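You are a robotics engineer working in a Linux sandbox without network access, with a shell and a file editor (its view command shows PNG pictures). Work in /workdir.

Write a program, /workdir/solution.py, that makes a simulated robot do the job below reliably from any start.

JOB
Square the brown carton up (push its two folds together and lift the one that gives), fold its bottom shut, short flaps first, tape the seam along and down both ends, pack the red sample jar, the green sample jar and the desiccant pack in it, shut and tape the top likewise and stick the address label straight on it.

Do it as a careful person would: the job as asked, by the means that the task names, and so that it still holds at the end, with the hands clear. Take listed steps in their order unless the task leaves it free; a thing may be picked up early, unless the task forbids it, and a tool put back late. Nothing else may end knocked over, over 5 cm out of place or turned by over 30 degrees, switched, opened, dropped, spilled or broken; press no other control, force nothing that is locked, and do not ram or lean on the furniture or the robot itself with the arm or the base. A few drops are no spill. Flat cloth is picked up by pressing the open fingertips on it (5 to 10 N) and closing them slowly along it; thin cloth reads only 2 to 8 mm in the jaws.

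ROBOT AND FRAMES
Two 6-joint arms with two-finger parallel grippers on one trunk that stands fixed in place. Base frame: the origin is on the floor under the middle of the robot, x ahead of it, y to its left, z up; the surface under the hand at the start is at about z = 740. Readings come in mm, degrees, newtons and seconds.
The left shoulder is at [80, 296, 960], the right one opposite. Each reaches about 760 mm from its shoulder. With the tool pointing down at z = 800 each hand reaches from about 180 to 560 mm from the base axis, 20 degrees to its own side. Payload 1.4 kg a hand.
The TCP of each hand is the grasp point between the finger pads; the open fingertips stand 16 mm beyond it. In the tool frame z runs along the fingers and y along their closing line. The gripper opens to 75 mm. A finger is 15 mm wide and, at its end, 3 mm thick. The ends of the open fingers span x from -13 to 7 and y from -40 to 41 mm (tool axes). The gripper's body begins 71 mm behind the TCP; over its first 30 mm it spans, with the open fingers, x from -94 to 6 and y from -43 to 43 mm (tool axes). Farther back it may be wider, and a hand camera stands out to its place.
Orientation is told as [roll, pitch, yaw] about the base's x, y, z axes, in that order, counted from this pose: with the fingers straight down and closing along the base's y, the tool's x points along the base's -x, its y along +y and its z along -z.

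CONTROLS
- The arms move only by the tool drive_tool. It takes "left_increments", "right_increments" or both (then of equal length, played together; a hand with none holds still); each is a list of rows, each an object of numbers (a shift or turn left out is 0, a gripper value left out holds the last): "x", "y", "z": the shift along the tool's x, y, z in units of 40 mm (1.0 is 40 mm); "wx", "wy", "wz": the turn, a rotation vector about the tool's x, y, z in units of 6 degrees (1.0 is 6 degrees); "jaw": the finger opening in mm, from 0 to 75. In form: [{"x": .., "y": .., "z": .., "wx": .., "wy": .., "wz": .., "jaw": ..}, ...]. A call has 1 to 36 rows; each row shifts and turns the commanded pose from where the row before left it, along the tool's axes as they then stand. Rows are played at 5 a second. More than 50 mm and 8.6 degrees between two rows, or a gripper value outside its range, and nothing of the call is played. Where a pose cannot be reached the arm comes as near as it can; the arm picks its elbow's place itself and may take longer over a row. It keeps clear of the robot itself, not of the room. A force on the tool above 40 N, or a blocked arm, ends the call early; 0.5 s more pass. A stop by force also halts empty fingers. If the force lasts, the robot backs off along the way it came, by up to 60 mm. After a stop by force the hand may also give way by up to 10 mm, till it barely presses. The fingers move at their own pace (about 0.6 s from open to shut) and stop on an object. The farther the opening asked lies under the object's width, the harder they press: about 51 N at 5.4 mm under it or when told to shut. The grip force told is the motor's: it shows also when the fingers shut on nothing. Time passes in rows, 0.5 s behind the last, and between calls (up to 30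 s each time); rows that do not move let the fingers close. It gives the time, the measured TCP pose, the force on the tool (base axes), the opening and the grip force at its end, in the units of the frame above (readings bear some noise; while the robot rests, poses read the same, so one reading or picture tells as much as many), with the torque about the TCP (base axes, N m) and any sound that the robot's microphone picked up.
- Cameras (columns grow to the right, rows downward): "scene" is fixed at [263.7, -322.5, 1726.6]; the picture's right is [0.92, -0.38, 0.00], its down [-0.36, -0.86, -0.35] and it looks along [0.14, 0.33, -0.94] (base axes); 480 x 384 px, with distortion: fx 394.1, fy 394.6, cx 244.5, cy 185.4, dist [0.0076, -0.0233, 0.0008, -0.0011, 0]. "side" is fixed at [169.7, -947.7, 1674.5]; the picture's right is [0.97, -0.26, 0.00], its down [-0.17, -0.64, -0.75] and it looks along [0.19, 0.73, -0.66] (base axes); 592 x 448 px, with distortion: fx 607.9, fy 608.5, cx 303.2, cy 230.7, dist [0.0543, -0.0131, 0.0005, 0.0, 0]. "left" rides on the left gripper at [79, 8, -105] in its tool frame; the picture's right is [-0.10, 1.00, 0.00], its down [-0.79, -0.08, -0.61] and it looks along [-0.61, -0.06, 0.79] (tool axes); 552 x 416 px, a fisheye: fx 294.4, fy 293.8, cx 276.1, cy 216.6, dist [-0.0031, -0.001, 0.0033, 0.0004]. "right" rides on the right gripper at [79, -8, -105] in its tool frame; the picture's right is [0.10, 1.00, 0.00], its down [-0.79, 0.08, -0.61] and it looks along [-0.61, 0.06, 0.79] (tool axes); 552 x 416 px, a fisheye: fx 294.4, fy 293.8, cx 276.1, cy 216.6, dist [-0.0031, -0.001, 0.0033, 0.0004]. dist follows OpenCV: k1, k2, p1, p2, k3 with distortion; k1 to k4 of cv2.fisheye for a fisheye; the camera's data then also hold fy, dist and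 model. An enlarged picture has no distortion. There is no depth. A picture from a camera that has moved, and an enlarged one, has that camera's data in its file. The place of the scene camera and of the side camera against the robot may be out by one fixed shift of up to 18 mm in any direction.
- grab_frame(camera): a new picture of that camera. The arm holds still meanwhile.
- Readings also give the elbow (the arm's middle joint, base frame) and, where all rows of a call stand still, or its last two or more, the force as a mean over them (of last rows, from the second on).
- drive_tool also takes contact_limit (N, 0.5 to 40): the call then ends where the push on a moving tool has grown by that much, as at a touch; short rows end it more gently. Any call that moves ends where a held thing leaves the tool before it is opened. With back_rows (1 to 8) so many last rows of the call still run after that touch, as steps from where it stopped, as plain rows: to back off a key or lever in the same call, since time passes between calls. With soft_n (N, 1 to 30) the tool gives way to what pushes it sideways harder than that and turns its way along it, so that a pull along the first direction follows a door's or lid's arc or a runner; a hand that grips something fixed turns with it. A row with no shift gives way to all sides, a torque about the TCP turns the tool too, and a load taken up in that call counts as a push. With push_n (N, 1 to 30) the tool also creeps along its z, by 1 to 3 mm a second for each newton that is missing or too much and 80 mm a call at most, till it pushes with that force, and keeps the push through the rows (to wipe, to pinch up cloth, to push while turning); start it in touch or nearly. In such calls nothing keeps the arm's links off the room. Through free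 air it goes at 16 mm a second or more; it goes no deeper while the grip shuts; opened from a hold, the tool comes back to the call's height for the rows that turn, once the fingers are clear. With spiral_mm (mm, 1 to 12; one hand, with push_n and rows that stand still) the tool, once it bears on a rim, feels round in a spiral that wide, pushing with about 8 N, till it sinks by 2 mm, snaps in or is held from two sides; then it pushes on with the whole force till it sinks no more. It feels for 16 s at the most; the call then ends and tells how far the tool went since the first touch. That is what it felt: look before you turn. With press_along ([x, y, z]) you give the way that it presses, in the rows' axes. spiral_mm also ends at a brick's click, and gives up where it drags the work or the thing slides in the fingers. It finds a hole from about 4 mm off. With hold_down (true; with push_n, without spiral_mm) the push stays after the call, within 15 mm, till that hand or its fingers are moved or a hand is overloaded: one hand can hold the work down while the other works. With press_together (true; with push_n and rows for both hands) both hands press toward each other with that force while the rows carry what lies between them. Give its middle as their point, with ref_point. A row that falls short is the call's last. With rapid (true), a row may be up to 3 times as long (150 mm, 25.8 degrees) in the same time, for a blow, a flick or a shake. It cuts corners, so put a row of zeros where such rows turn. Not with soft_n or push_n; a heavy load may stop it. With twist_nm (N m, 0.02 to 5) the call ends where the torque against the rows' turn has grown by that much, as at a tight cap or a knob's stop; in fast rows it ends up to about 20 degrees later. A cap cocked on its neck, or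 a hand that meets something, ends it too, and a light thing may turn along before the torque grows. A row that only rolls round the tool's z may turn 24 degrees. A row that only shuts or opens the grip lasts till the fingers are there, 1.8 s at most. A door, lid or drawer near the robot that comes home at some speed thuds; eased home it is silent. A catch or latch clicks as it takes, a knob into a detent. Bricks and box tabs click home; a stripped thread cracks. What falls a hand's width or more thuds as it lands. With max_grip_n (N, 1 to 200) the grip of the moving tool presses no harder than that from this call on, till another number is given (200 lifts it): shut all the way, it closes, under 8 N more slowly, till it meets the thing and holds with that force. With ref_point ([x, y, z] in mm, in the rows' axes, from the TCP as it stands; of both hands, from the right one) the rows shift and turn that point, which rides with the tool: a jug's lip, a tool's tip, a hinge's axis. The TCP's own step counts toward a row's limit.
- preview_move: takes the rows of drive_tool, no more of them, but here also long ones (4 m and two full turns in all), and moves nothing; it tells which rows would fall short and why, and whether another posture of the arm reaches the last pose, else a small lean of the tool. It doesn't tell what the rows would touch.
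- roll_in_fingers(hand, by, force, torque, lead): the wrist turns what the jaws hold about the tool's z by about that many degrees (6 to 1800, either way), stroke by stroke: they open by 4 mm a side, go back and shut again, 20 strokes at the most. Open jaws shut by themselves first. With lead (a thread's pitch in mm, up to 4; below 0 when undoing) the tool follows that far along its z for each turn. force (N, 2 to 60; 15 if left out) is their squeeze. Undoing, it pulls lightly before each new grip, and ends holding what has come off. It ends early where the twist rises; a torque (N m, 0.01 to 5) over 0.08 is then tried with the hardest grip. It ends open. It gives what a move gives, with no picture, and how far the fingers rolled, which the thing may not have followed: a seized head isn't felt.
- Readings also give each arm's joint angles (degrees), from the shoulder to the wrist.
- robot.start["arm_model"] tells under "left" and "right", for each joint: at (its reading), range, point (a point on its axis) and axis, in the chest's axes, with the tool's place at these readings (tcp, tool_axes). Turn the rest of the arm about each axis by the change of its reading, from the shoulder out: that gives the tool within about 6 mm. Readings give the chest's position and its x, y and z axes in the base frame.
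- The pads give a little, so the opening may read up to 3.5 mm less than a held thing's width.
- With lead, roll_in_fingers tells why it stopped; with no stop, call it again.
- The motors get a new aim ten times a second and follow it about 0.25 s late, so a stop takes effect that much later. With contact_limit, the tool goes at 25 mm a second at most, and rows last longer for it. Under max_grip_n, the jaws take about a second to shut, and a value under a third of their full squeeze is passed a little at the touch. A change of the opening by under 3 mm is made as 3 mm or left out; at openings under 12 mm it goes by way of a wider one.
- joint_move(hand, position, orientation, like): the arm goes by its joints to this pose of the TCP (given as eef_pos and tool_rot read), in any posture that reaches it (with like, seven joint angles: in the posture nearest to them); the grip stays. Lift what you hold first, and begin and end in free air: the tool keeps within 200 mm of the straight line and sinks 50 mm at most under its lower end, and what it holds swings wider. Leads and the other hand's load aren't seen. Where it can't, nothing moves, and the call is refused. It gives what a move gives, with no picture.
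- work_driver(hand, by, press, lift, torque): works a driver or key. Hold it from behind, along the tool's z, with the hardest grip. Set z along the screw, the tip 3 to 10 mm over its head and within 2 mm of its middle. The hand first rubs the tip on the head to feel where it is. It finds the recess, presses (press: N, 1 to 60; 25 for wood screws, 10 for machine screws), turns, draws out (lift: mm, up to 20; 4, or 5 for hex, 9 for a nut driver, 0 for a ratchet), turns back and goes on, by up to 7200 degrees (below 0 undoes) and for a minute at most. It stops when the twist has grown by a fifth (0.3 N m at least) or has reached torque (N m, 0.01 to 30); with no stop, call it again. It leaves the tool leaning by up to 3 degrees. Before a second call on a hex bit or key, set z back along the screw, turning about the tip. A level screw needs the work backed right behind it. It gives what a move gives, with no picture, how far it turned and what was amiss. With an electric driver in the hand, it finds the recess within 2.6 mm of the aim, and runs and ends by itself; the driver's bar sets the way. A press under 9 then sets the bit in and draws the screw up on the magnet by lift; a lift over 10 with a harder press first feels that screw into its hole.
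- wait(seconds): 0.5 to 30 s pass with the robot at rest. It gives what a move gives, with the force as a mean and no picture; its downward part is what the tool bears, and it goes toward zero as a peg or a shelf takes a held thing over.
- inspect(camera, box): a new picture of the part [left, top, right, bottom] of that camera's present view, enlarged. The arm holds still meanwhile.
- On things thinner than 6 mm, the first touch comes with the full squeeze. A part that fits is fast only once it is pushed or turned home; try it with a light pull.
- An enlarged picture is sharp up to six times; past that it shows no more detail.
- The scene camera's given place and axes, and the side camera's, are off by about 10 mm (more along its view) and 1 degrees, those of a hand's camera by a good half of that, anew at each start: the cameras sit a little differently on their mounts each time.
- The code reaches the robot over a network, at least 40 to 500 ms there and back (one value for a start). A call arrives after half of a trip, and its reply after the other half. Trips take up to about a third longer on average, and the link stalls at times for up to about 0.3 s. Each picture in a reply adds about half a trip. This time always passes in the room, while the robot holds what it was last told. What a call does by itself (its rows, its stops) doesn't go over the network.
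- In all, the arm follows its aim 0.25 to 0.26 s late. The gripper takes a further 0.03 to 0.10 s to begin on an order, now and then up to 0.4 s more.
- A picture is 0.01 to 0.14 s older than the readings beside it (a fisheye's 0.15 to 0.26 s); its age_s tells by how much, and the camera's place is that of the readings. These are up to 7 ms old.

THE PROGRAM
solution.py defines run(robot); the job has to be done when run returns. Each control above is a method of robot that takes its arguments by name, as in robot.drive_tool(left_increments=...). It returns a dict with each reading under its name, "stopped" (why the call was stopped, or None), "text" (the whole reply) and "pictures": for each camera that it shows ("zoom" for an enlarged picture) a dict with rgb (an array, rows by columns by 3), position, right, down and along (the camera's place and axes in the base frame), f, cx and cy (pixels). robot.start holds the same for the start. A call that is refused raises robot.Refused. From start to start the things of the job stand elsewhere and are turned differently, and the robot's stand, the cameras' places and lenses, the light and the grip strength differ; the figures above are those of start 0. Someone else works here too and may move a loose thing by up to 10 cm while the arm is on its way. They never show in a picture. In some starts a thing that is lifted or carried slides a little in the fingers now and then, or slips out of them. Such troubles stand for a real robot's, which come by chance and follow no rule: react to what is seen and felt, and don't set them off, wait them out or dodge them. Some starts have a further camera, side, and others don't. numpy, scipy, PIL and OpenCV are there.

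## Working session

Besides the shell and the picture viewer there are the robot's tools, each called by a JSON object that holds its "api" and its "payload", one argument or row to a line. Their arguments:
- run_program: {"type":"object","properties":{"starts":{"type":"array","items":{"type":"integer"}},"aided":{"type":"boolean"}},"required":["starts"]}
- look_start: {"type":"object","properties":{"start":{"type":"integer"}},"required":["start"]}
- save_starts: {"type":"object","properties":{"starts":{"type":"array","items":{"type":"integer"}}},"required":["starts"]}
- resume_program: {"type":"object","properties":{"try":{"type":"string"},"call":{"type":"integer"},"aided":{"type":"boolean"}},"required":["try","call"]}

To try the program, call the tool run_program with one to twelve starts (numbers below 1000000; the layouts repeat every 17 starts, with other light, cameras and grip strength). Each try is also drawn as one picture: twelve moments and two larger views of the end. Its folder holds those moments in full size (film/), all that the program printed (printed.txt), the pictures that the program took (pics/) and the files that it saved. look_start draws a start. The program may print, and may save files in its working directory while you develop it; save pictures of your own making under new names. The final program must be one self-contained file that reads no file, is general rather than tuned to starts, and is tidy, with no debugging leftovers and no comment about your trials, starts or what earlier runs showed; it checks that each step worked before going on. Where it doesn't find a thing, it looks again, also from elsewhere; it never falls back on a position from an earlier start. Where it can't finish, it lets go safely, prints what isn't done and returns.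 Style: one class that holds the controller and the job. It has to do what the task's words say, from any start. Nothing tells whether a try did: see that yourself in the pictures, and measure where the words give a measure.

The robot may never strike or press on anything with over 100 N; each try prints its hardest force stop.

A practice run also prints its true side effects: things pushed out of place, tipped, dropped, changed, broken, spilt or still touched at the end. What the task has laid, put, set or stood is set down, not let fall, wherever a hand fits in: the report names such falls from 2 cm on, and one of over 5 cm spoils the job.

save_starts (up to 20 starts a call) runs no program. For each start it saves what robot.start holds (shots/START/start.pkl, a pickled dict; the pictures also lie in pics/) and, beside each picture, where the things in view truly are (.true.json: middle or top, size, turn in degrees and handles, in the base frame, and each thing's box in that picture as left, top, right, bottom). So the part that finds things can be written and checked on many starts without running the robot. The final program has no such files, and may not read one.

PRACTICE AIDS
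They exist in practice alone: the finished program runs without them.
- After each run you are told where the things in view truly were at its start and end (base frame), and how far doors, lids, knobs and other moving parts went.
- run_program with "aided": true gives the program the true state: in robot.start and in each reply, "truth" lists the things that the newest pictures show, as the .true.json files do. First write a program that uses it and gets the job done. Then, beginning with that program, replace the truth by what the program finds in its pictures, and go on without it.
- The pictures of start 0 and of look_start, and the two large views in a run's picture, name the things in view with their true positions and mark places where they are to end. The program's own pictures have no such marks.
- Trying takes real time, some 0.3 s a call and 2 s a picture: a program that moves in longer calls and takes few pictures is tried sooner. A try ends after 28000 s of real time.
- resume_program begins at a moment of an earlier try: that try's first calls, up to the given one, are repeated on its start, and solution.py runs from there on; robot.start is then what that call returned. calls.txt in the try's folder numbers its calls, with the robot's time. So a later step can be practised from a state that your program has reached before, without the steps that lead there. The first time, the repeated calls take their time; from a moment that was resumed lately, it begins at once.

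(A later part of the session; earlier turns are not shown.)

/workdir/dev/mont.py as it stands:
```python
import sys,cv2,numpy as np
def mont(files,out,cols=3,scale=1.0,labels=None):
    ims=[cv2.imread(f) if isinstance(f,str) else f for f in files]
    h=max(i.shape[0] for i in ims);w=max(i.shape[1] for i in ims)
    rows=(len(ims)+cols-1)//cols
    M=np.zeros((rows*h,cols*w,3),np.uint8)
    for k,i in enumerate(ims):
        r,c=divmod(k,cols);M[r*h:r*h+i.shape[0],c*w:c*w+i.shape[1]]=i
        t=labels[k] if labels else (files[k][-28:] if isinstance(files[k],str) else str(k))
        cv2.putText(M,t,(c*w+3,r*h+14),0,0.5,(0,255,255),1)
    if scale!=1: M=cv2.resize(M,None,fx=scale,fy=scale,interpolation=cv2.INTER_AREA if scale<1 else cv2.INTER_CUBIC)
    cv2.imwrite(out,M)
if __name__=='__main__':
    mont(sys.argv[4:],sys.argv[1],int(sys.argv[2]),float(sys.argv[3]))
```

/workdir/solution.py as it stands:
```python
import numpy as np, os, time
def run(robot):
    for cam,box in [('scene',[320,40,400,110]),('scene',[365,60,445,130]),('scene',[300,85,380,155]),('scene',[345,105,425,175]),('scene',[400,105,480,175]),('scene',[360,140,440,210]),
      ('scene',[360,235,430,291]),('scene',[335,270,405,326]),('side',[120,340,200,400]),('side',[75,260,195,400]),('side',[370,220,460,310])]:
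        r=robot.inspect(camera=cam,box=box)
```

View /tmp/a.png

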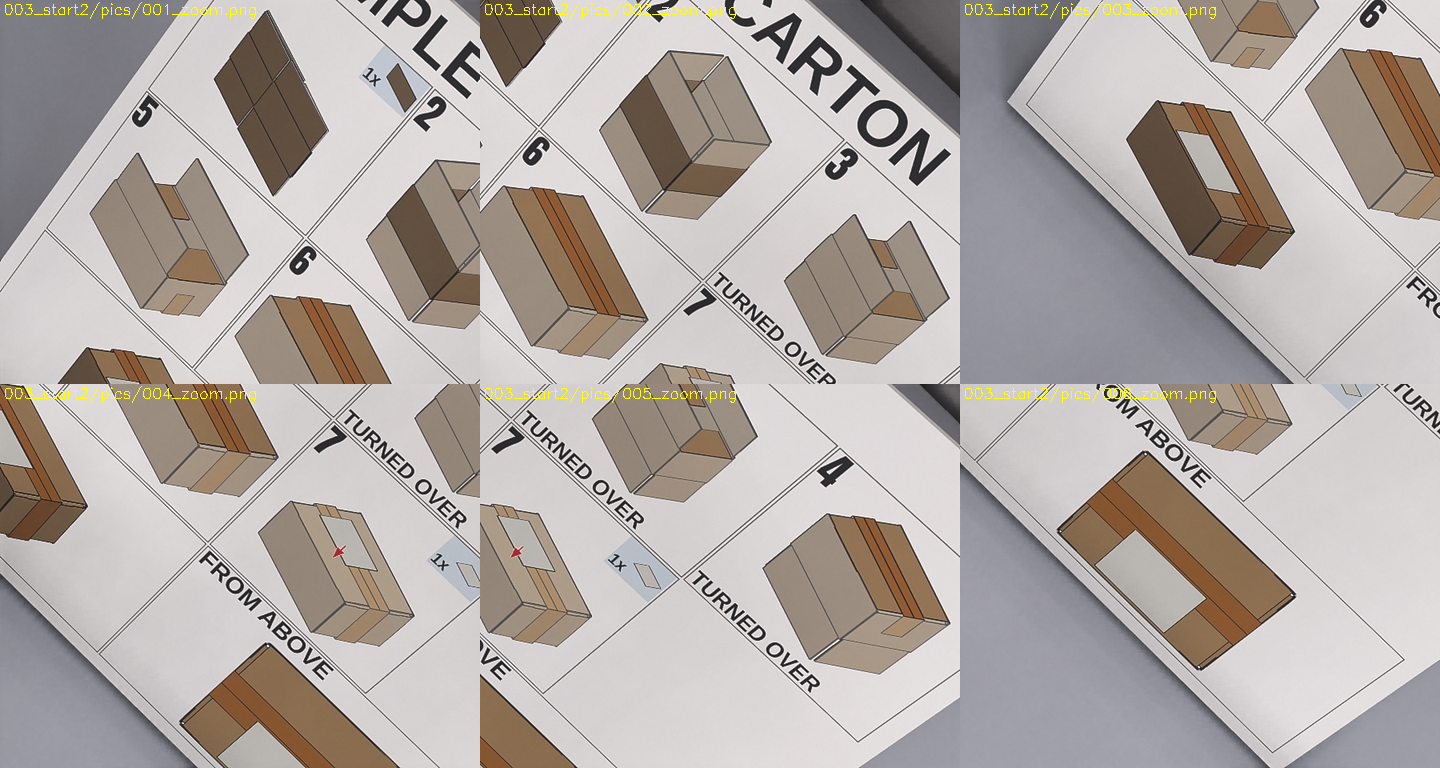

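View /tmp/b.png

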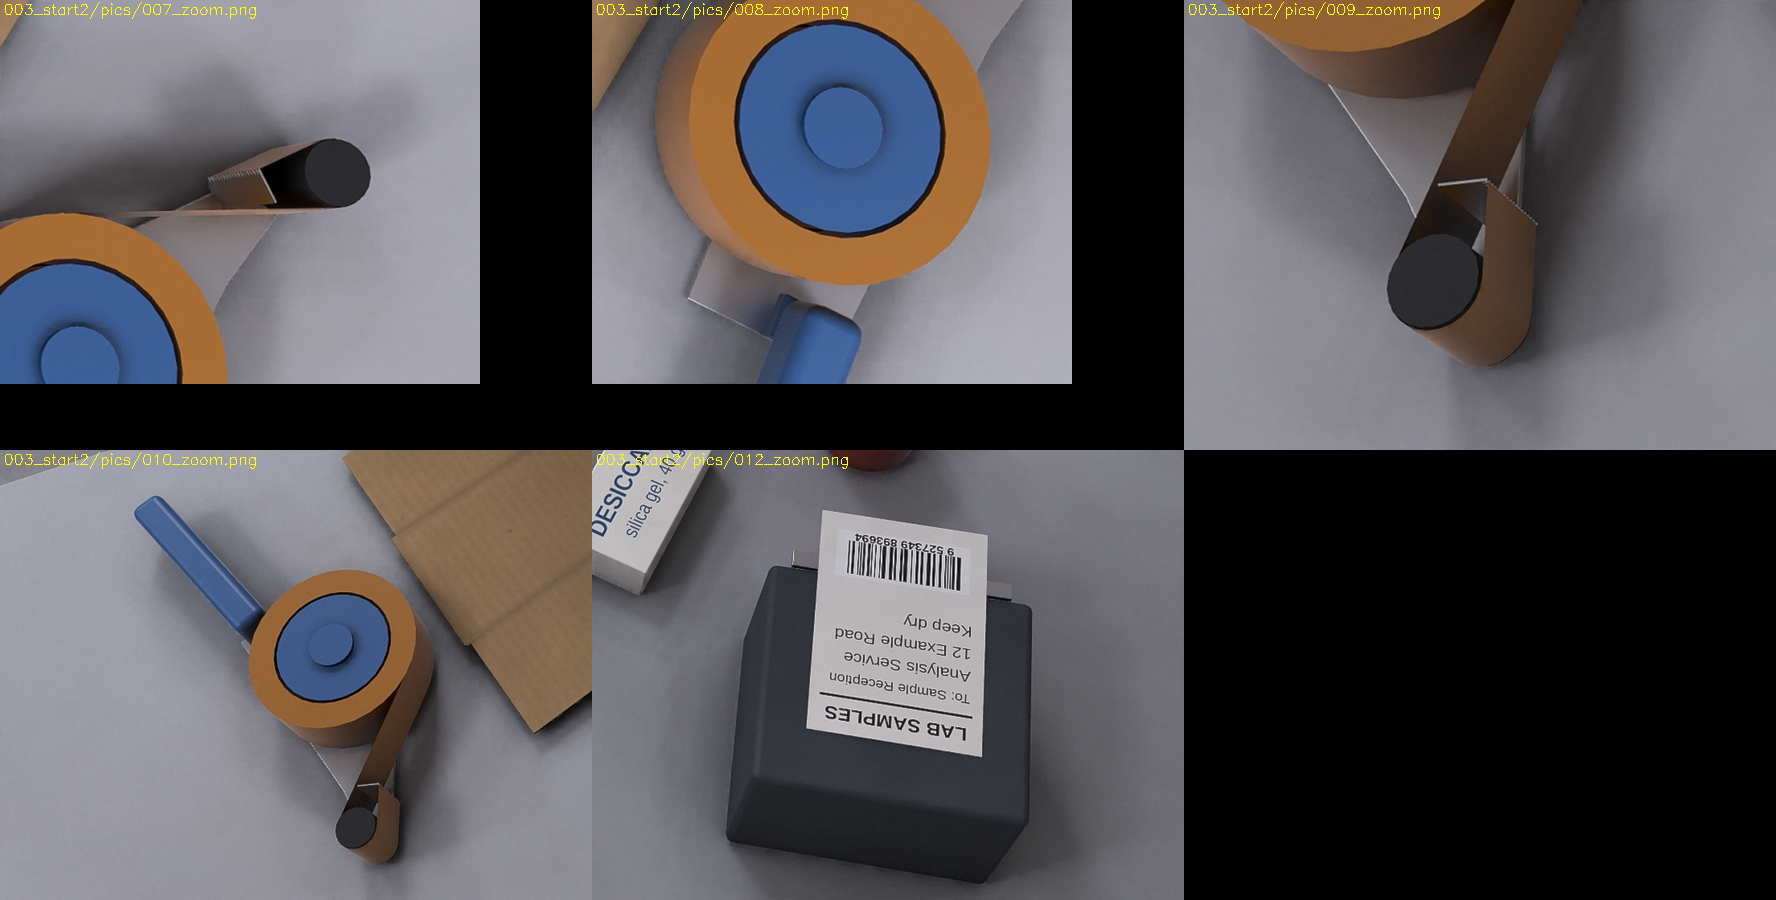

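```bash
cd /workdir
cat > dev/kin.py <<'E'
import numpy as np, pickle
from scipy.spatial.transform import Rotation as Rot
D0=np.diag([-1.,1,-1])
def rpy2R(r): return Rot.from_euler('xyz',r,degrees=True).as_matrix()@D0
def R2rpy(R): return Rot.from_matrix(R@D0).as_euler('xyz',degrees=True)
def rot(ax,deg):
    ax=np.asarray(ax,float); return Rot.from_rotvec(ax/np.linalg.norm(ax)*np.radians(deg)).as_matrix()
def fk_model(m,q):
    R=np.eye(3);t=np.zeros(3)
    for a,p,q0,qq in zip(m['axis'],m['point'],m['at'],q):
        if np.linalg.norm(a)<.5: continue
        Rj=rot(a,qq-q0); p=np.array(p)
        t=R@(p-Rj@p)+t; R=R@Rj
    return R@np.array(m['tcp'])+t, R@np.array(m['tool_axes']).T
if __name__=='__main__':
    np.set_printoptions(precision=3,suppress=True)
    for s in (0,3,9):
      st=pickle.load(open(f'/workdir/shots/{s}/start.pkl','rb'))
      for h in('left','right'):
        m=st['arm_model'][h]
        print(h,rpy2R(st[h+'_tool_rot']).round(4).tolist(),np.array(m['tool_axes']).T.tolist())
        q=[0,0,0,90,90,90,0]
        R=np.eye(3);t=np.zeros(3)
        for a,p,q0,qq in zip(m['axis'],m['point'],m['at'],q):
            if np.linalg.norm(a)<.5: continue
            p=np.array(p); print('  ',R@p+t,R@a)
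            Rj=rot(a,qq-q0); t=R@(p-Rj@p)+t; R=R@Rj
        p,R=fk_model(m,q);print('  tcp',p,R.round(3).tolist())
E
python3 dev/kin.py | head -34
```

```text
left [[-1.0, 0.0, 0.0017], [-0.0, 1.0, -0.0052], [-0.0017, -0.0052, -1.0]] [[-1.0, -0.0002, 0.0013], [-0.0002, 1.0, -0.0058], [-0.0013, -0.0058, -1.0]]
   [ 60.  300.  -40.9] [ 0.  0. -1.]
   [ 80.026 299.97    0.   ] [-0.  1.  0.]
   [ 79.982 299.995 263.951] [-0.  1.  0.]
   [324.967 299.996 324.023] [-0.  1. -0.]
   [364.538 299.981 250.033] [1. 0. 0.]
   [325.05  300.044 214.722] [-0.  0.  1.]
  tcp [280.985 300.003  83.675] [[-1.0, -0.0, 0.0], [-0.0, 1.0, -0.0], [-0.0, -0.0, -1.0]]
right [[-1.0, 0.0, 0.0], [0.0, 0.9999, 0.0122], [0.0, 0.0122, -0.9999]] [[-1.0, -0.0009, 0.0002], [-0.0009, 0.9999, 0.0115], [-0.0002, 0.0115, -0.9999]]
   [  60.  -300.   -40.9] [0. 0. 1.]
   [  80.011 -299.992    0.   ] [0. 1. 0.]
   [  80.021 -299.976  264.044] [0. 1. 0.]
   [ 324.991 -299.919  323.991] [0. 1. 0.]
   [ 364.479 -299.974  250.065] [-1. -0. -0.]
   [ 325.014 -299.987  214.686] [ 0.  0. -1.]
  tcp [ 281.001 -299.94    83.682] [[-1.0, 0.0, 0.0], [0.0, 1.0, 0.0], [-0.0, 0.0, -1.0]]
left [[-1.0, -0.0034, -0.0035], [-0.0035, 0.9999, 0.0122], [0.0035, 0.0122, -0.9999]] [[-1.0, -0.0036, -0.0027], [-0.0036, 0.9999, 0.0114], [0.0027, 0.0114, -0.9999]]
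   [ 60.  300.  -40.9] [ 0.  0. -1.]
   [ 79.969 299.975  -0.   ] [-0.  1.  0.]
   [ 79.964 300.005 263.978] [-0.  1.  0.]
   [324.948 300.013 324.048] [-0.  1.  0.]
   [364.507 300.02  249.989] [1. 0. 0.]
   [325.01  300.013 214.745] [-0.  0.  1.]
  tcp [280.975 299.971  83.715] [[-1.0, -0.0, 0.0], [-0.0, 1.0, -0.0], [-0.0, -0.0, -1.0]]
right [[-1.0, -0.0, 0.0017], [0.0, 1.0, 0.0087], [-0.0017, 0.0087, -1.0]] [[-1.0, -0.0002, 0.0023], [-0.0002, 1.0, 0.0093], [-0.0023, 0.0093, -1.0]]
   [  60.  -300.   -40.9] [0. 0. 1.]
   [  80.019 -300.025   -0.   ] [0. 1. 0.]
   [  79.987 -299.95   263.967] [0. 1. 0.]
   [ 325.037 -299.982  324.02 ] [0. 1. 0.]
   [ 364.5   -299.965  250.013] [-1.  0. -0.]
   [ 324.975 -300.021  214.718] [ 0. -0. -1.]
  tcp [ 280.975 -300.032   83.713] [[-1.0, 0.0, 0.0], [-0.0, 1.0, -0.0], [-0.0, -0.0, -1.0]]
left [[-1.0, 0.0017, 0.0087], [0.0017, 1.0, 0.0017], [-0.0087, 0.0017, -1.0]] [[-1.0, 0.0011, 0.0093], [0.0011, 1.0, 0.0021], [-0.0093, 0.0022, -1.0]]
   [ 60.  300.  -40.9] [ 0.  0. -1.]
```

```bash
cd /workdir; cat >> dev/kin.py <<'E'
E
python3 - <<'E'
s=open('/workdir/dev/kin.py').read()
i=s.index("if __name__")
s=s[:i]+'''
SG={'left':-1,'right':1}
LO=np.array([-148,-88,2,-88,2,-118.]);HI=np.array([173,118,175,88,178,118.])
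def Rx(a):
    c,s=np.cos(np.radians(a)),np.sin(np.radians(a));return np.array([[1,0,0],[0,c,-s],[0,s,c]])
def Ry(a):
    c,s=np.cos(np.radians(a)),np.sin(np.radians(a));return np.array([[c,0,s],[0,1,0],[-s,0,c]])
def Rz(a):
    c,s=np.cos(np.radians(a)),np.sin(np.radians(a));return np.array([[c,-s,0],[s,c,0],[0,0,1]])
def fk(h,q,pts=False):
    "q: six angles"
    g=SG[h]; R=Rz(g*q[0]); p0=np.array([60,-300*g,960.])+R@[20,0,0]
    R=R@Ry(q[1]); p1=p0+R@[0,0,264]
    R=R@Ry(q[2]); p2=p1+R@[-60,0,245]
    R=R@Ry(q[3]); p3=p2+R@[0,0,74]
    R=R@Rx(g*(q[4]-90))@Rz(g*q[5]); p4=p3+R@[44,0,166.3]
    return (p4,R,[p0,p1,p2,p3]) if pts else (p4,R)
def ik(h,p,R):
    "returns q, margin (deg; <0 unreachable)"
    g=SG[h]; w=np.asarray(p)-R@[44,0,166.3]-[60,-300*g,960]
    a=np.degrees(np.arctan2(w[1],w[0])); M=Rz(-a)@R; z=M[:,2]
    t=np.degrees(np.arctan2(z[0],z[2])); 
    if t<-60:t+=360
    b=-np.degrees(np.arcsin(np.clip(z[1],-1,1)))
    N=(Ry(t)@Rx(b)).T@M; c=np.degrees(np.arctan2(N[1,0],N[0,0]))
    r=np.hypot(w[0],w[1])-20-74*np.sin(np.radians(t)); zz=w[2]-74*np.cos(np.radians(t))
    d=np.hypot(r,zz); l=np.hypot(245,60)
    ce=(d*d-264**2-l*l)/(2*264*l); e=np.degrees(np.arccos(np.clip(ce,-1,1)))
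    q2=np.degrees(np.arctan2(r,zz)-np.arctan2(l*np.sin(np.radians(e)),264+l*np.cos(np.radians(e))))
    q3=e+np.degrees(np.arctan2(60,245))
    q=np.array([g*a,q2,q3,t-q2-q3,90+g*b,g*c])
    m=min((q-LO).min(),(HI-q).min(),(264+l-d)/1.0)
    return q,m
def q6(r,h): 
    q=r[h+'_joint angles']; return np.array([q[0],q[1],q[3],q[4],q[5],q[6]])
if __name__=='__main__':
    np.set_printoptions(precision=2,suppress=True)
    for s in (0,3):
      st=pickle.load(open(f'/workdir/shots/{s}/start.pkl','rb'))
      for h in('left','right'):
        m=st['arm_model'][h]
        for k in range(2):
            q=np.random.uniform([-60,-20,30,-80,10,-110],[60,80,140,80,170,110])
            p,R=fk_model(m,[q[0],q[1],0,*q[2:]]); p2,R2=fk(h,q)
            print(p+[0,0,960]-p2,abs(R-R2).max(),ik(h,p2,R2)[0]-q)
'''
open('/workdir/dev/kin.py','w').write(s)
E
python3 dev/kin.py
cat > dev/rig.py <<'E'
import numpy as np, cv2, time, pickle
from kin import *
np.set_printoptions(precision=1,suppress=True,linewidth=200)
H=('left','right')
def frame(z,y=None,x=None):
    z=np.asarray(z,float);z=z/np.linalg.norm(z)
    if y is not None:
        y=np.asarray(y,float);y=y-z*(y@z);y/=np.linalg.norm(y);x=np.cross(y,z)
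    else:
        x=np.asarray(x,float);x=x-z*(x@z);x/=np.linalg.norm(x);y=np.cross(z,x)
    return np.c_[x,y,z]
def ang(A,B): return np.degrees(Rot.from_matrix(A.T@B).magnitude())
class Rig:
    def __init__(s,robot):
        s.robot=robot; s.r=robot.start; s.cmd={h:s.pose(h) for h in H}; s.truth=robot.start.get('truth')
    def pose(s,h): return np.array(s.r[h+'_eef_pos'],float),rpy2R(s.r[h+'_tool_rot'])
    def force(s,h): return np.array(s.r[h+'_ft_force'],float)
    def take(s,r):
        if 'left_eef_pos' in r: s.r=r
        if r.get('truth'): s.truth=r['truth']
        return r
    def rows(s,a,b,n,jaw=None):
        out=[];p,R=a; rv=Rot.from_matrix(a[1].T@b[1]).as_rotvec()
        for i in range(1,n+1):
            p2=a[0]+(b[0]-a[0])*i/n; R2=a[1]@Rot.from_rotvec(rv*i/n).as_matrix()
            d=R.T@(p2-p)/40; w=np.degrees(rv)/n/6
            row=dict(zip(('x','y','z','wx','wy','wz'),map(float,[*d,*w])))
            if jaw is not None: row['jaw']=float(jaw)
            out.append(row);p,R=p2,R2
        return out
    def st(s,h,tag=''):
        p,R=s.pose(h);c=s.cmd[h]
        print(f"{tag} t={s.r['time_s']} {h[0]} p={p} e={p-c[0]} er={np.degrees(Rot.from_matrix(R@c[1].T).as_rotvec())} F={s.force(h)} w={s.r[h+'_grip_width']} q={q6(s.r,h)} {s.r['stopped'] or ''}")
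    def move(s,step=30,turn=7,hold=0,jaw=None,**kw):
        tg={h:kw.pop(h) for h in H if h in kw}
        tg={h:(np.array(t[0],float),s.cmd[h][1] if t[1] is None else t[1]) for h,t in tg.items()}
        n=max(int(np.ceil(max(np.linalg.norm(t[0]-s.cmd[h][0])/step,ang(t[1],s.cmd[h][1])/turn,1))) for h,t in tg.items())
        rows={h:s.rows(s.cmd[h],t,n,jaw)+[{'x':0.}]*hold for h,t in tg.items()}
        for i in range(0,n+hold,36):
            r=s.take(s.robot.drive_tool(**{h+'_increments':v[i:i+36] for h,v in rows.items()},**kw))
            if r['stopped']: break
        for h,t in tg.items(): s.cmd[h]=t if not r['stopped'] else s.pose(h)
        return r
    def jaw(s,h,w,n=3,**kw):
        return s.take(s.robot.drive_tool(**{h+'_increments':[{'jaw':float(w)}]*n},**kw))
    def pic(s,cam): return s.take(s.robot.grab_frame(camera=cam))['pictures'][cam]
    def zoomat(s,cam,P,half):
        c=s.robot.start['pictures'].get(cam) or s.pic(cam)
        if cam in H: c=s.pic(cam)
        u=project(c,np.array([P],float))[0]; hh,ww=c['rgb'].shape[:2]
        d=half*c['f']/np.linalg.norm(P-c['position'])
        b=[max(0,u[0]-d),max(0,u[1]-d*.8),min(ww,u[0]+d),min(hh,u[1]+d*.8)]
        return s.take(s.robot.inspect(camera=cam,box=[int(v) for v in b]))['pictures']['zoom']
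def project(c,P):
    X=(P-c['position'])@np.c_[c['right'],c['down'],c['along']]
    K=np.array([[c['f'],0,c['cx']],[0,c.get('fy',c['f']),c['cy']],[0,0,1]])
    if c.get('model')=='fisheye':
        r=np.hypot(X[:,0],X[:,1]);t=np.arctan2(r,X[:,2]);k=c['dist']
        t=t*(1+k[0]*t**2+k[1]*t**4+k[2]*t**6+k[3]*t**8)
        return X[:,:2]*(t/np.maximum(r,1e-9))[:,None]*[K[0,0],K[1,1]]+K[:2,2]
    return cv2.projectPoints(X.reshape(-1,1,3),np.zeros(3),np.zeros(3),K,np.array(c.get('dist',[0.]*5),float))[0].reshape(-1,2)
E
cat > solution.py <<'E'
import sys; sys.path.insert(0,'/workdir/dev')
from rig import *
def run(robot):
    g=Rig(robot); t0=time.time()
    for i in range(3):
        r=g.take(robot.drive_tool(right_increments=[{'x':0}])); g.st('right','zero')
    print(r['text']); print(r.keys(), r.get('pictures',{}).keys())
    p=g.cmd['right'][0].copy()
    for d in ([50,0,0],[0,0,0],[0,0,-50],[0,0,0],[0,50,0],[0,0,0],[0,2,0],[0,4,0],[0,6,0],[0,8,0],[0,6,0],[0,4,0],[0,2,0],[0,0,0],[0,0,-2],[0,0,-4],[0,0,-6],[0,0,-8]):
        g.move(right=(p+d,D0)); g.st('right',str(d))
    print('real',time.time()-t0)
    g.move(right=([400,-200,900],D0),left=([400,100,900],D0)); g.st('right');g.st('left')
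    g.zoomat('scene',np.array([400,-200,960.]),130); g.zoomat('side',np.array([400,-200,980.]),160)
    g.move(right=([450,-150,950],Rx(80)@Rz(90)@D0),left=([450,150,950],Rx(-80)@Rz(0)@D0)); g.st('right');g.st('left')
    g.zoomat('scene',np.array([450,-200,950.]),130); g.zoomat('side',np.array([450,-200,950.]),160)
    g.zoomat('scene',np.array([450,200,950.]),130); g.zoomat('side',np.array([450,200,950.]),160)
    g.pic('left');g.pic('right')
    print('real',time.time()-t0)
E
```

```text
[ 0.07 -0.    0.1 ] 0.00011543603984925932 [-0.  0.  0. -0. -0.  0.]
[ 0.04  0.01 -0.06] 0.00011175666453688837 [ 0. -0.  0. -0.  0.  0.]
[0.08 0.   0.03] 0.00011952882936666631 [-0.  0. -0.  0.  0. -0.]
[ 0.05 -0.03  0.04] 0.00012273804169765645 [ 0.  0.  0. -0.  0.  0.]
[-0.05  0.06  0.04] 3.39225988457148e-05 [ 0. -0.  0.  0.  0. -0.]
[0.03 0.05 0.03] 7.143490562105947e-05 [ 0.  0.  0. -0.  0.  0.]
[0.11 0.04 0.04] 9.7500838794784e-05 [-0.  0.  0. -0. -0.  0.]
[ 0.1   0.05 -0.07] 9.920860346854243e-05 [ 0.  0.  0. -0.  0.  0.]
```

{"api": "run_program", "payload": {
  "starts": [2],
  "aided": true
}}

```text
start 2: the program ran to its end; ended at 36 s after 31 calls; force stops 0; side effects: none; picture: runs/004_start2/film.png
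truly, at the start (base frame, mm): brown carton middle [500.0, -211.0, 742.0], turned -73.0 degrees; red sample jar middle [569.0, 140.0, 760.0], turned 179.0 degrees; brown carton inside top [458.0, -224.0, 823.0], turned -73.0 degrees; green sample jar middle [451.0, 72.0, 760.0], turned 68.0 degrees; desiccant pack middle [564.0, 8.0, 752.0], turned 129.0 degrees; address label middle [703.0, 62.0, 815.0], turned -123.0 degrees; brown carton left bottom flap middle [407.0, -203.0, 748.0], turned to 0.0 degrees (shut 90.0, open 0.0); brown carton front bottom flap middle [413.0, -238.0, 742.0], turned to 0.0 degrees (shut 90.0, open 0.0); brown carton left wall middle [490.0, -178.0, 748.0], turned to 2.0 degrees (shut 90.0, open 0.0); brown carton back bottom flap middle [459.0, -391.0, 751.0], turned to 0.0 degrees (shut 90.0, open 0.0); brown carton left top flap middle [574.0, -153.0, 748.0], turned to 0.0 degrees (shut 90.0, open 0.0); brown carton front top flap middle [588.0, -185.0, 742.0], turned to 0.0 degrees (shut 90.0, open 0.0); brown carton back wall middle [547.0, -365.0, 751.0], turned to 178.0 degrees (shut 90.0, open 0.0); brown carton back top flap middle [634.0, -338.0, 751.0], turned to 0.0 degrees (shut 90.0, open 0.0)
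truly, at the end (base frame, mm): brown carton middle [500.0, -211.0, 742.0], turned -73.0 degrees; red sample jar middle [569.0, 140.0, 760.0], turned 179.0 degrees; brown carton inside top [458.0, -224.0, 823.0], turned -73.0 degrees; green sample jar middle [451.0, 72.0, 760.0], turned 68.0 degrees; desiccant pack middle [564.0, 8.0, 752.0], turned 129.0 degrees; address label middle [703.0, 62.0, 815.0], turned -123.0 degrees; brown carton left wall middle [490.0, -178.0, 748.0], turned to 2.0 degrees (shut 90.0, open 0.0); brown carton left bottom flap middle [407.0, -203.0, 748.0], turned to 0.0 degrees (shut 90.0, open 0.0); brown carton front bottom flap middle [413.0, -238.0, 742.0], turned to 0.0 degrees (shut 90.0, open 0.0); brown carton left top flap middle [574.0, -153.0, 748.0], turned to 0.0 degrees (shut 90.0, open 0.0); brown carton front top flap middle [588.0, -185.0, 742.0], turned to 0.0 degrees (shut 90.0, open 0.0); brown carton back wall middle [547.0, -365.0, 751.0], turned to 178.0 degrees (shut 90.0, open 0.0); brown carton back bottom flap middle [459.0, -391.0, 751.0], turned to 0.0 degrees (shut 90.0, open 0.0); brown carton back top flap middle [634.0, -338.0, 751.0], turned to 0.0 degrees (shut 90.0, open 0.0); label feeder middle [725.0, 48.0, 777.0], turned -123.0 degrees
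truly, parts that move: brown carton left bottom flap turns from 90 (shut) to 0 (open) degrees: 0 at the start, 0 to 0 on the way, 0 at the end; brown carton front bottom flap turns from 90 (shut) to 0 (open) degrees: 0 at the start, 0 to 0 on the way, 0 at the end; brown carton left wall turns from 90 (shut) to 0 (open) degrees: 2 at the start, 2 to 2 on the way, 2 at the end; brown carton back bottom flap turns from 90 (shut) to 0 (open) degrees: 0 at the start, 0 to 0 on the way, 0 at the end; brown carton left top flap turns from 90 (shut) to 0 (open) degrees: 0 at the start, 0 to 0 on the way, 0 at the end; brown carton front top flap turns from 90 (shut) to 0 (open) degrees: 0 at the start, 0 to 0 on the way, 0 at the end; brown carton back wall turns from 90 (shut) to 0 (open) degrees: 178 at the start, 178 to 178 on the way, 178 at the end; brown carton back top flap turns from 90 (shut) to 0 (open) degrees: 0 at the start, 0 to 0 on the way, 0 at the end
.  0.1] F=[-4.3 -3.2 -2.6] w=75.1 q=[21.8 24.8 79.2 75.8 89.6 21.8] 
[0, 0, 0] t=10.8 r p=[ 372.7 -202.   953.9] e=[ 0.1  3.9 -1.7] er=[ 0.2  0.6 -0.3] F=[4.8 1.8 1. ] w=75.1 q=[15.2 22.3 83.9 74.3 89.7 15.4] 
[0, 2, 0] t=11.9 r p=[ 372.5 -201.7  953.8] e=[-0.1  2.2 -1.8] er=[ 0.1  0.6 -0.2] F=[1.9 1.3 1.7] w=75.1 q=[15.2 22.3 83.9 74.3 89.7 15.5] 
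[0, 4, 0] t=13.0 r p=[ 372.  -200.9  953.7] e=[-0.6  1.  -1.9] er=[ 0.1  0.6 -0.1] F=[1.7 0.4 1.5] w=75.1 q=[15.4 22.3 83.9 74.4 89.7 15.5] 
[0, 6, 0] t=14.1 r p=[ 371.9 -199.9  953.7] e=[-0.7  0.  -1.9] er=[ 0.1  0.6 -0. ] F=[ 0.   1.  -0.3] w=75.1 q=[15.6 22.3 83.9 74.4 89.7 15.6] 
[0, 8, 0] t=15.2 r p=[ 371.7 -198.7  953.7] e=[-0.9 -0.8 -1.9] er=[ 0.1  0.6 -0. ] F=[-0.1 -0.9  0. ] w=75.1 q=[15.8 22.3 83.9 74.4 89.7 15.7] 
[0, 6, 0] t=16.2 r p=[ 371.8 -199.1  953.7] e=[-0.8  0.8 -1.9] er=[ 0.1  0.6 -0. ] F=[1.4 0.3 0. ] w=75.1 q=[15.7 22.3 83.9 74.4 89.7 15.7] 
[0, 4, 0] t=17.3 r p=[ 372.2 -200.2  953.8] e=[-0.4  1.7 -1.8] er=[ 0.1  0.6 -0.2] F=[ 1.2  1.  -0.2] w=75.1 q=[15.5 22.3 83.9 74.4 89.7 15.7] 
[0, 2, 0] t=18.4 r p=[ 372.4 -201.3  953.8] e=[-0.2  2.6 -1.8] er=[ 0.1  0.6 -0.1] F=[ 2.4  1.7 -0.3] w=75.1 q=[15.3 22.3 83.9 74.4 89.7 15.5] 
[0, 0, 0] t=19.5 r p=[ 372.7 -202.7  953.9] e=[ 0.1  3.2 -1.7] er=[ 0.1  0.6 -0.2] F=[1.7 1.9 0.4] w=75.1 q=[15.1 22.3 83.9 74.4 89.7 15.2] 
[0, 0, -2] t=20.6 r p=[ 372.8 -202.8  952.3] e=[ 0.2  3.1 -1.3] er=[ 0.1  0.6 -0.2] F=[3.4 1.7 1.6] w=75.1 q=[15.1 22.3 84.3 74.  89.7 15.3] 
[0, 0, -4] t=21.6 r p=[ 372.8 -202.9  950.3] e=[ 0.2  3.  -1.3] er=[ 0.1  0.5 -0.2] F=[4.  2.3 2. ] w=75.1 q=[15.1 22.2 84.7 73.5 89.7 15.3] 
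[0, 0, -6] t=22.7 r p=[ 372.7 -203.1  948.6] e=[ 0.1  2.8 -1. ] er=[ 0.1  0.5 -0.2] F=[3.7 1.2 0.7] w=75.1 q=[15.1 22.2 85.1 73.1 89.7 15.3] 
[0, 0, -8] t=23.8 r p=[ 372.2 -203.1  946.6] e=[-0.4  2.8 -1. ] er=[ 0.1  0.6 -0.2] F=[3.  1.4 0.9] w=75.1 q=[15.1 22.2 85.6 72.7 89.7 15.3] 
real 32.03668570518494
 t=27.1 r p=[ 400.  -197.7  903.2] e=[0.  2.3 3.2] er=[ 0.4 -0.3 -0.2] F=[-0.8  0.4  0.8] w=75.1 q=[14.8 28.9 85.6 65.1 89.7 15. ] 
 t=27.1 l p=[397.6 100.1 902.4] e=[-2.4  0.1  2.4] er=[-0.4 -0.1 -0.2] F=[-5.4  3.1 -1.5] w=75.1 q=[27.5 37.1 73.  69.6 89.7 27.4] 
 t=32.8 r p=[ 447.1 -149.7  948.9] e=[-2.9  0.3 -1.1] er=[-0.6  0.1  0.3] F=[ 0.   1.  -0.1] w=75.1 q=[ -0.7  31.7  92.6  61.1  10.7 -95.4] 
 t=32.8 l p=[448.9 149.3 949.2] e=[-1.1 -0.7 -0.8] er=[ 0.7 -0.6 -0.2] F=[ 5.1  2.8 -0.6] w=75.1 q=[-1.7 45.8 78.9 64.3 10.8 -9.8] 
real 63.5791220664978
```

```bash
cd /workdir; d=$(ls -d runs/*|tail -1); cat $d/printed.txt; ls $d/pics/*.png | wc -l; python3 dev/mont.py /tmp/a.png 3 1 $d/pics/*_zoom.png
```

```text
zero t=0.9 r p=[ 372.7 -205.9  955.6] e=[0.1 0.  0. ] er=[0. 0. 0.] F=[0.3 0.2 0.7] w=75.1 q=[14.6 21.9 84.1 74.4 89.5 14.6] 
zero t=2.0 r p=[ 372.7 -205.9  955.6] e=[0.1 0.  0. ] er=[0. 0. 0.] F=[0.3 0.2 0.2] w=75.1 q=[14.6 21.9 84.1 74.4 89.5 14.6] 
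zero t=3.1 r p=[ 372.7 -205.9  955.6] e=[0.1 0.  0. ] er=[0. 0. 0.] F=[ 1.  -1.1 -0.2] w=75.1 q=[14.6 21.9 84.1 74.4 89.5 14.6] 
time_s: 3.1
left_eef_pos: [283.8, 435.0, 954.4]
left_tool_rot: [0.4, 0.3, 0.2]
left_ft_force: [0.1, 0.1, -0.5]
left_mean force: [0.2, 0.1, -0.58]
left_torque: [0.03, -0.02, 0.0]
left_grip_width: 75.1
left_gripper_force: 0.1
left_joint angles: [-26.4, 6.4, 0.0, 103.7, 70.0, 90.5, -26.3]
left_elbow: [104.0, 322.0, 1221.9]
right_eef_pos: [372.7, -205.9, 955.6]
right_tool_rot: [0.3, 0.5, 0.0]
right_ft_force: [1.0, -1.1, -0.2]
right_mean force: [-0.3, -0.25, -0.34]
right_torque: [0.02, -0.02, 0.0]
right_grip_width: 75.1
right_gripper_force: 0.1
right_joint angles: [14.6, 21.9, 0.0, 84.1, 74.4, 89.5, 14.6]
right_elbow: [174.9, -269.9, 1204.9]
right joints allow a turn about the tool's z of: [100.0, -140.0]
chest position: [-0.1, 0.1, 960.0]
chest axes: [[1.0, 0.0, 0.0], [0.0, 1.0, 0.0], [0.0, 0.0, 1.0]]
dict_keys(['stopped', 'text', 'time_s', 'left_eef_pos', 'left_tool_rot', 'left_ft_force', 'left_mean force', 'left_torque', 'left_grip_width', 'left_gripper_force', 'left_joint angles', 'left_elbow', 'right_eef_pos', 'right_tool_rot', 'right_ft_force', 'right_mean force', 'right_torque', 'right_grip_width', 'right_gripper_force', 'right_joint angles', 'right_elbow', "right joints allow a turn about the tool's z of", 'chest position', 'chest axes', 'truth', 'pictures']) dict_keys([])
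[50, 0, 0] t=4.4 r p=[ 419.3 -205.   957.3] e=[-3.3  0.9  1.7] er=[ 0.3 -0.  -0.2] F=[-5.6 -1.1 -2.2] w=75.1 q=[13.1 32.6 67.8 79.6 89.8 13.4] 
[0, 0, 0] t=5.7 r p=[ 374.2 -206.7  954.2] e=[ 1.6 -0.8 -1.4] er=[ 0.2  0.3 -0. ] F=[4.  1.  1.2] w=75.1 q=[14.5 22.1 84.  74.1 89.7 14.5] 
[0, 0, -50] t=7.0 r p=[ 374.  -205.3  909.4] e=[1.4 0.6 3.8] er=[ 0.4 -0.6  0. ] F=[1.4 0.2 1.8] w=75.1 q=[14.7 22.5 93.6 63.2 89.7 14.7] 
[0, 0, 0] t=8.3 r p=[ 370.9 -206.1  948.8] e=[-1.7 -0.2 -6.8] er=[0.  1.2 0. ] F=[-1.2 -0.7 -1. ] w=75.1 q=[14.7 22.3 85.2 73.7 89.7 14.7] 
[0, 50, 0] t=9.6 r p=[ 371.9 -156.5  957.8] e=[-0.7 -0.6  2.2] er=[0.4 0.  0.1] F=[-4.3 -3.2 -2.6] w=75.1 q=[21.8 24.8 79.2 75.8 89.6 21.8] 
[0, 0, 0] t=10.8 r p=[ 372.7 -202.   953.9] e=[ 0.1  3.9 -1.7] er=[ 0.2  0.6 -0.3] F=[4.8 1.8 1. ] w=75.1 q=[15.2 22.3 83.9 74.3 89.7 15.4] 
[0, 2, 0] t=11.9 r p=[ 372.5 -201.7  953.8] e=[-0.1  2.2 -1.8] er=[ 0.1  0.6 -0.2] F=[1.9 1.3 1.7] w=75.1 q=[15.2 22.3 83.9 74.3 89.7 15.5] 
[0, 4, 0] t=13.0 r p=[ 372.  -200.9  953.7] e=[-0.6  1.  -1.9] er=[ 0.1  0.6 -0.1] F=[1.7 0.4 1.5] w=75.1 q=[15.4 22.3 83.9 74.4 89.7 15.5] 
[0, 6, 0] t=14.1 r p=[ 371.9 -199.9  953.7] e=[-0.7  0.  -1.9] er=[ 0.1  0.6 -0. ] F=[ 0.   1.  -0.3] w=75.1 q=[15.6 22.3 83.9 74.4 89.7 15.6] 
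[0, 8, 0] t=15.2 r p=[ 371.7 -198.7  953.7] e=[-0.9 -0.8 -1.9] er=[ 0.1  0.6 -0. ] F=[-0.1 -0.9  0. ] w=75.1 q=[15.8 22.3 83.9 74.4 89.7 15.7] 
[0, 6, 0] t=16.2 r p=[ 371.8 -199.1  953.7] e=[-0.8  0.8 -1.9] er=[ 0.1  0.6 -0. ] F=[1.4 0.3 0. ] w=75.1 q=[15.7 22.3 83.9 74.4 89.7 15.7] 
[0, 4, 0] t=17.3 r p=[ 372.2 -200.2  953.8] e=[-0.4  1.7 -1.8] er=[ 0.1  0.6 -0.2] F=[ 1.2  1.  -0.2] w=75.1 q=[15.5 22.3 83.9 74.4 89.7 15.7] 
[0, 2, 0] t=18.4 r p=[ 372.4 -201.3  953.8] e=[-0.2  2.6 -1.8] er=[ 0.1  0.6 -0.1] F=[ 2.4  1.7 -0.3] w=75.1 q=[15.3 22.3 83.9 74.4 89.7 15.5] 
[0, 0, 0] t=19.5 r p=[ 372.7 -202.7  953.9] e=[ 0.1  3.2 -1.7] er=[ 0.1  0.6 -0.2] F=[1.7 1.9 0.4] w=75.1 q=[15.1 22.3 83.9 74.4 89.7 15.2] 
[0, 0, -2] t=20.6 r p=[ 372.8 -202.8  952.3] e=[ 0.2  3.1 -1.3] er=[ 0.1  0.6 -0.2] F=[3.4 1.7 1.6] w=75.1 q=[15.1 22.3 84.3 74.  89.7 15.3] 
[0, 0, -4] t=21.6 r p=[ 372.8 -202.9  950.3] e=[ 0.2  3.  -1.3] er=[ 0.1  0.5 -0.2] F=[4.  2.3 2. ] w=75.1 q=[15.1 22.2 84.7 73.5 89.7 15.3] 
[0, 0, -6] t=22.7 r p=[ 372.7 -203.1  948.6] e=[ 0.1  2.8 -1. ] er=[ 0.1  0.5 -0.2] F=[3.7 1.2 0.7] w=75.1 q=[15.1 22.2 85.1 73.1 89.7 15.3] 
[0, 0, -8] t=23.8 r p=[ 372.2 -203.1  946.6] e=[-0.4  2.8 -1. ] er=[ 0.1  0.6 -0.2] F=[3.  1.4 0.9] w=75.1 q=[15.1 22.2 85.6 72.7 89.7 15.3] 
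real 32.03668570518494
 t=27.1 r p=[ 400.  -197.7  903.2] e=[0.  2.3 3.2] er=[ 0.4 -0.3 -0.2] F=[-0.8  0.4  0.8] w=75.1 q=[14.8 28.9 85.6 65.1 89.7 15. ] 
 t=27.1 l p=[397.6 100.1 902.4] e=[-2.4  0.1  2.4] er=[-0.4 -0.1 -0.2] F=[-5.4  3.1 -1.5] w=75.1 q=[27.5 37.1 73.  69.6 89.7 27.4] 
 t=32.8 r p=[ 447.1 -149.7  948.9] e=[-2.9  0.3 -1.1] er=[-0.6  0.1  0.3] F=[ 0.   1.  -0.1] w=75.1 q=[ -0.7  31.7  92.6  61.1  10.7 -95.4] 
 t=32.8 l p=[448.9 149.3 949.2] e=[-1.1 -0.7 -0.8] er=[ 0.7 -0.6 -0.2] F=[ 5.1  2.8 -0.6] w=75.1 q=[-1.7 45.8 78.9 64.3 10.8 -9.8] 
real 63.5791220664978
12
```

View /tmp/a.png

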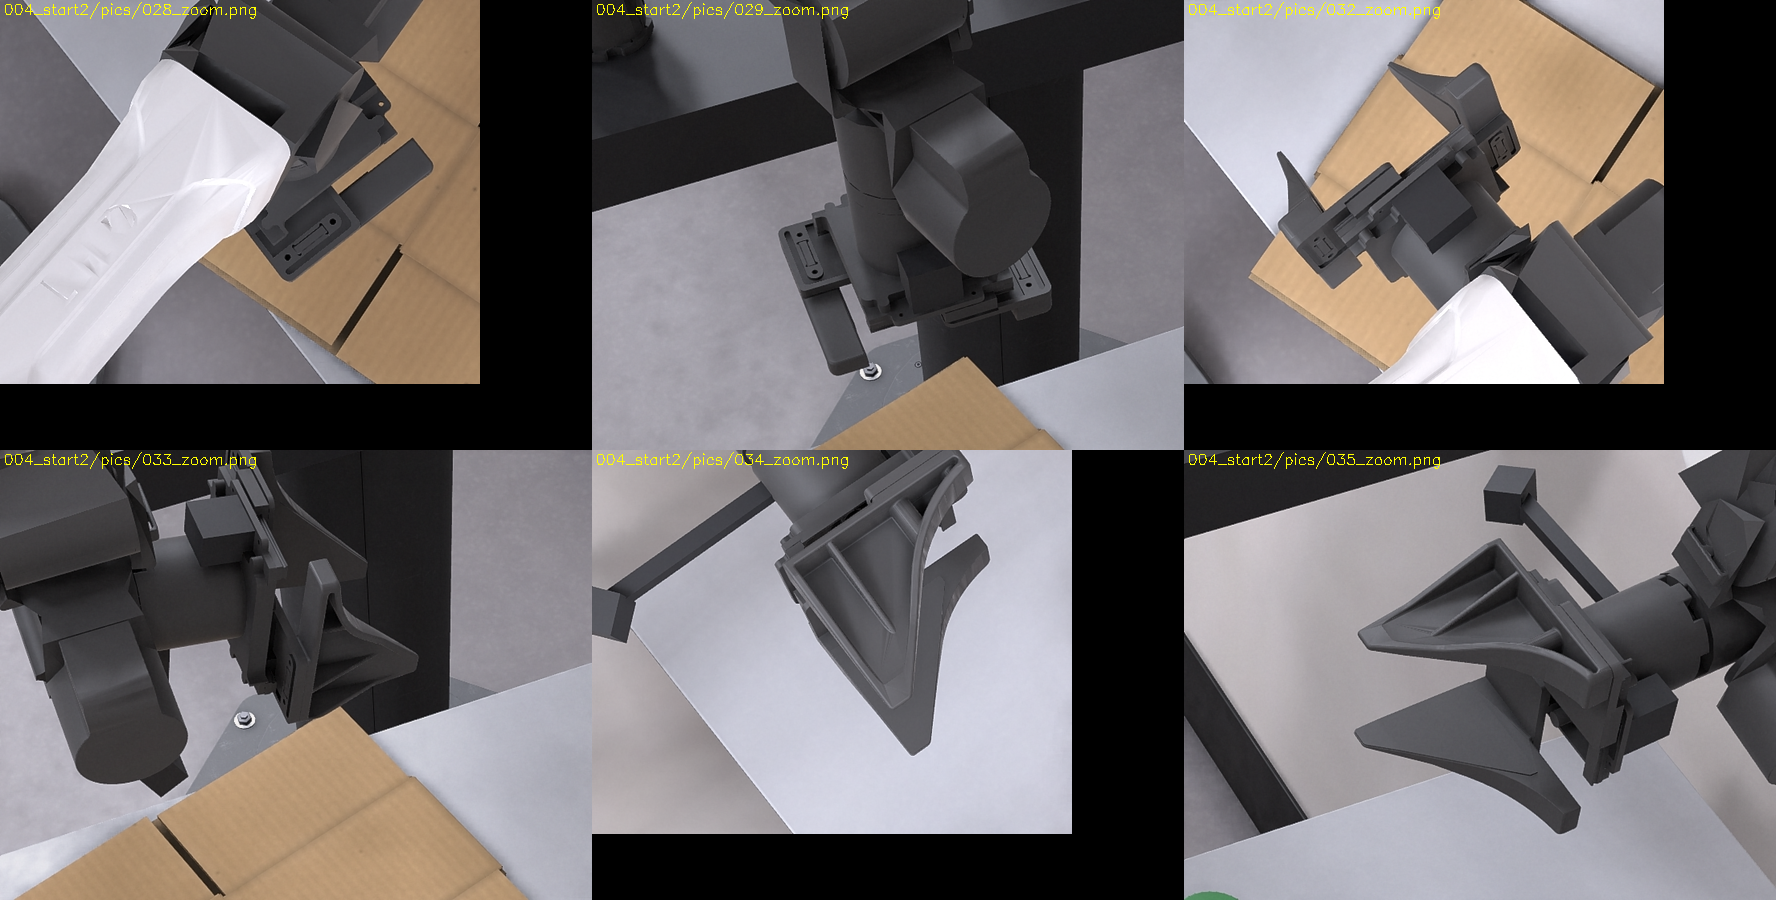

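```bash
cd /workdir; cat >> dev/rig.py <<'E'
import builtins
def log(*a):
    with open('log.txt','a') as f: builtins.print(*a,file=f)
print=log
def T(g,name):
    for t in g.truth or []:
        if t['name']==name or t['name']=='brown carton '+name: return t
def angs(g,tag=''):
    o=[]
    for n in('right wall','left wall','back wall','left bottom flap','right bottom flap','front bottom flap','back bottom flap','left top flap','right top flap','front top flap','back top flap'):
        t=T(g,n); o.append(''.join(w[0] for w in n.split())+'='+(str(int(t['now'])) if t else '?'))
    c=T(g,'brown carton')
    log(tag,' '.join(o),(c['centre'],c['yaw'],c['tilt']) if c else None)
E
cat > solution.py <<'E'
import sys; sys.path.insert(0,'/workdir/dev')
from rig import *
def run(robot):
    g=Rig(robot)
    C=robot.start['pictures']['scene']['position']
    P=np.array([480,-60,950.]); v=(C-P)/np.linalg.norm(C-P)
    g.move(left=([350,300,950],D0))
    R=frame(np.cross([0,1,0],v),y=v); log(ik('right',P,R)); 
    R=frame(np.cross([0,1,0],v),y=v)
    for R in (frame(np.cross([-.7,.7,0],v),y=v),frame(np.cross([-.7,.7,0],v),x=v),frame(np.cross([-.7,.7,0],v),x=-v)):
        log(ik('right',P,R))
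    R=frame(np.cross([-.7,.7,0],v),x=-v)
    g.move(right=(P,R)); g.st('right')
    g.zoomat('scene',P-R[:,2]*60,130)
    g.jaw('right',0); g.zoomat('scene',P-R[:,2]*60,130); g.zoomat('scene',P-R[:,2]*10,50)
    R=frame(np.cross([-.7,.7,0],v),y=v)
    g.move(right=(P,R)); g.st('right')
    g.zoomat('scene',P-R[:,2]*70-R[:,0]*20,150); g.zoomat('scene',P-R[:,2]*10,50)
    g.pic('right')
    # squaring
    RL=Rx(-20)@D0; RR=Rx(30)@D0
    g.move(right=([412,-375,820],RR),left=([412,75,820],RL),jaw=0)
    for h,y in(('right',-375),('left',75)):
        g.move(**{h:([412,y,765],None)}); g.st(h)
        g.move(**{h:([412,y,735],None)},contact_limit=5,step=3); g.st(h,'touch')
        p=g.pose(h)[0]; g.move(**{h:(p+[0,0,1],None)}); g.st(h)
    g.pic('side')
    zl=g.cmd['left'][0][2]; zr=g.cmd['right'][0][2]
    g.move(left=([412,52,zl],None),step=5); g.st('left'); g.pic('side'); angs(g)
    g.move(right=([412,-345,zr],None),step=5); g.st('right'); g.pic('side'); angs(g)
    for a in (10,30,60,90,120):
        g.move(right=([412,-185-160*np.cos(np.radians(a)),zr+160*np.sin(np.radians(a))],None),step=10); g.st('right');g.st('left'); g.pic('side'); angs(g,a)
    g.move(right=(g.cmd['right'][0]+[0,-120,60],None),step=10); g.pic('side'); angs(g)
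    robot.wait(seconds=3); g.pic('side'); angs(g)
E
```

```text
(no output)
```

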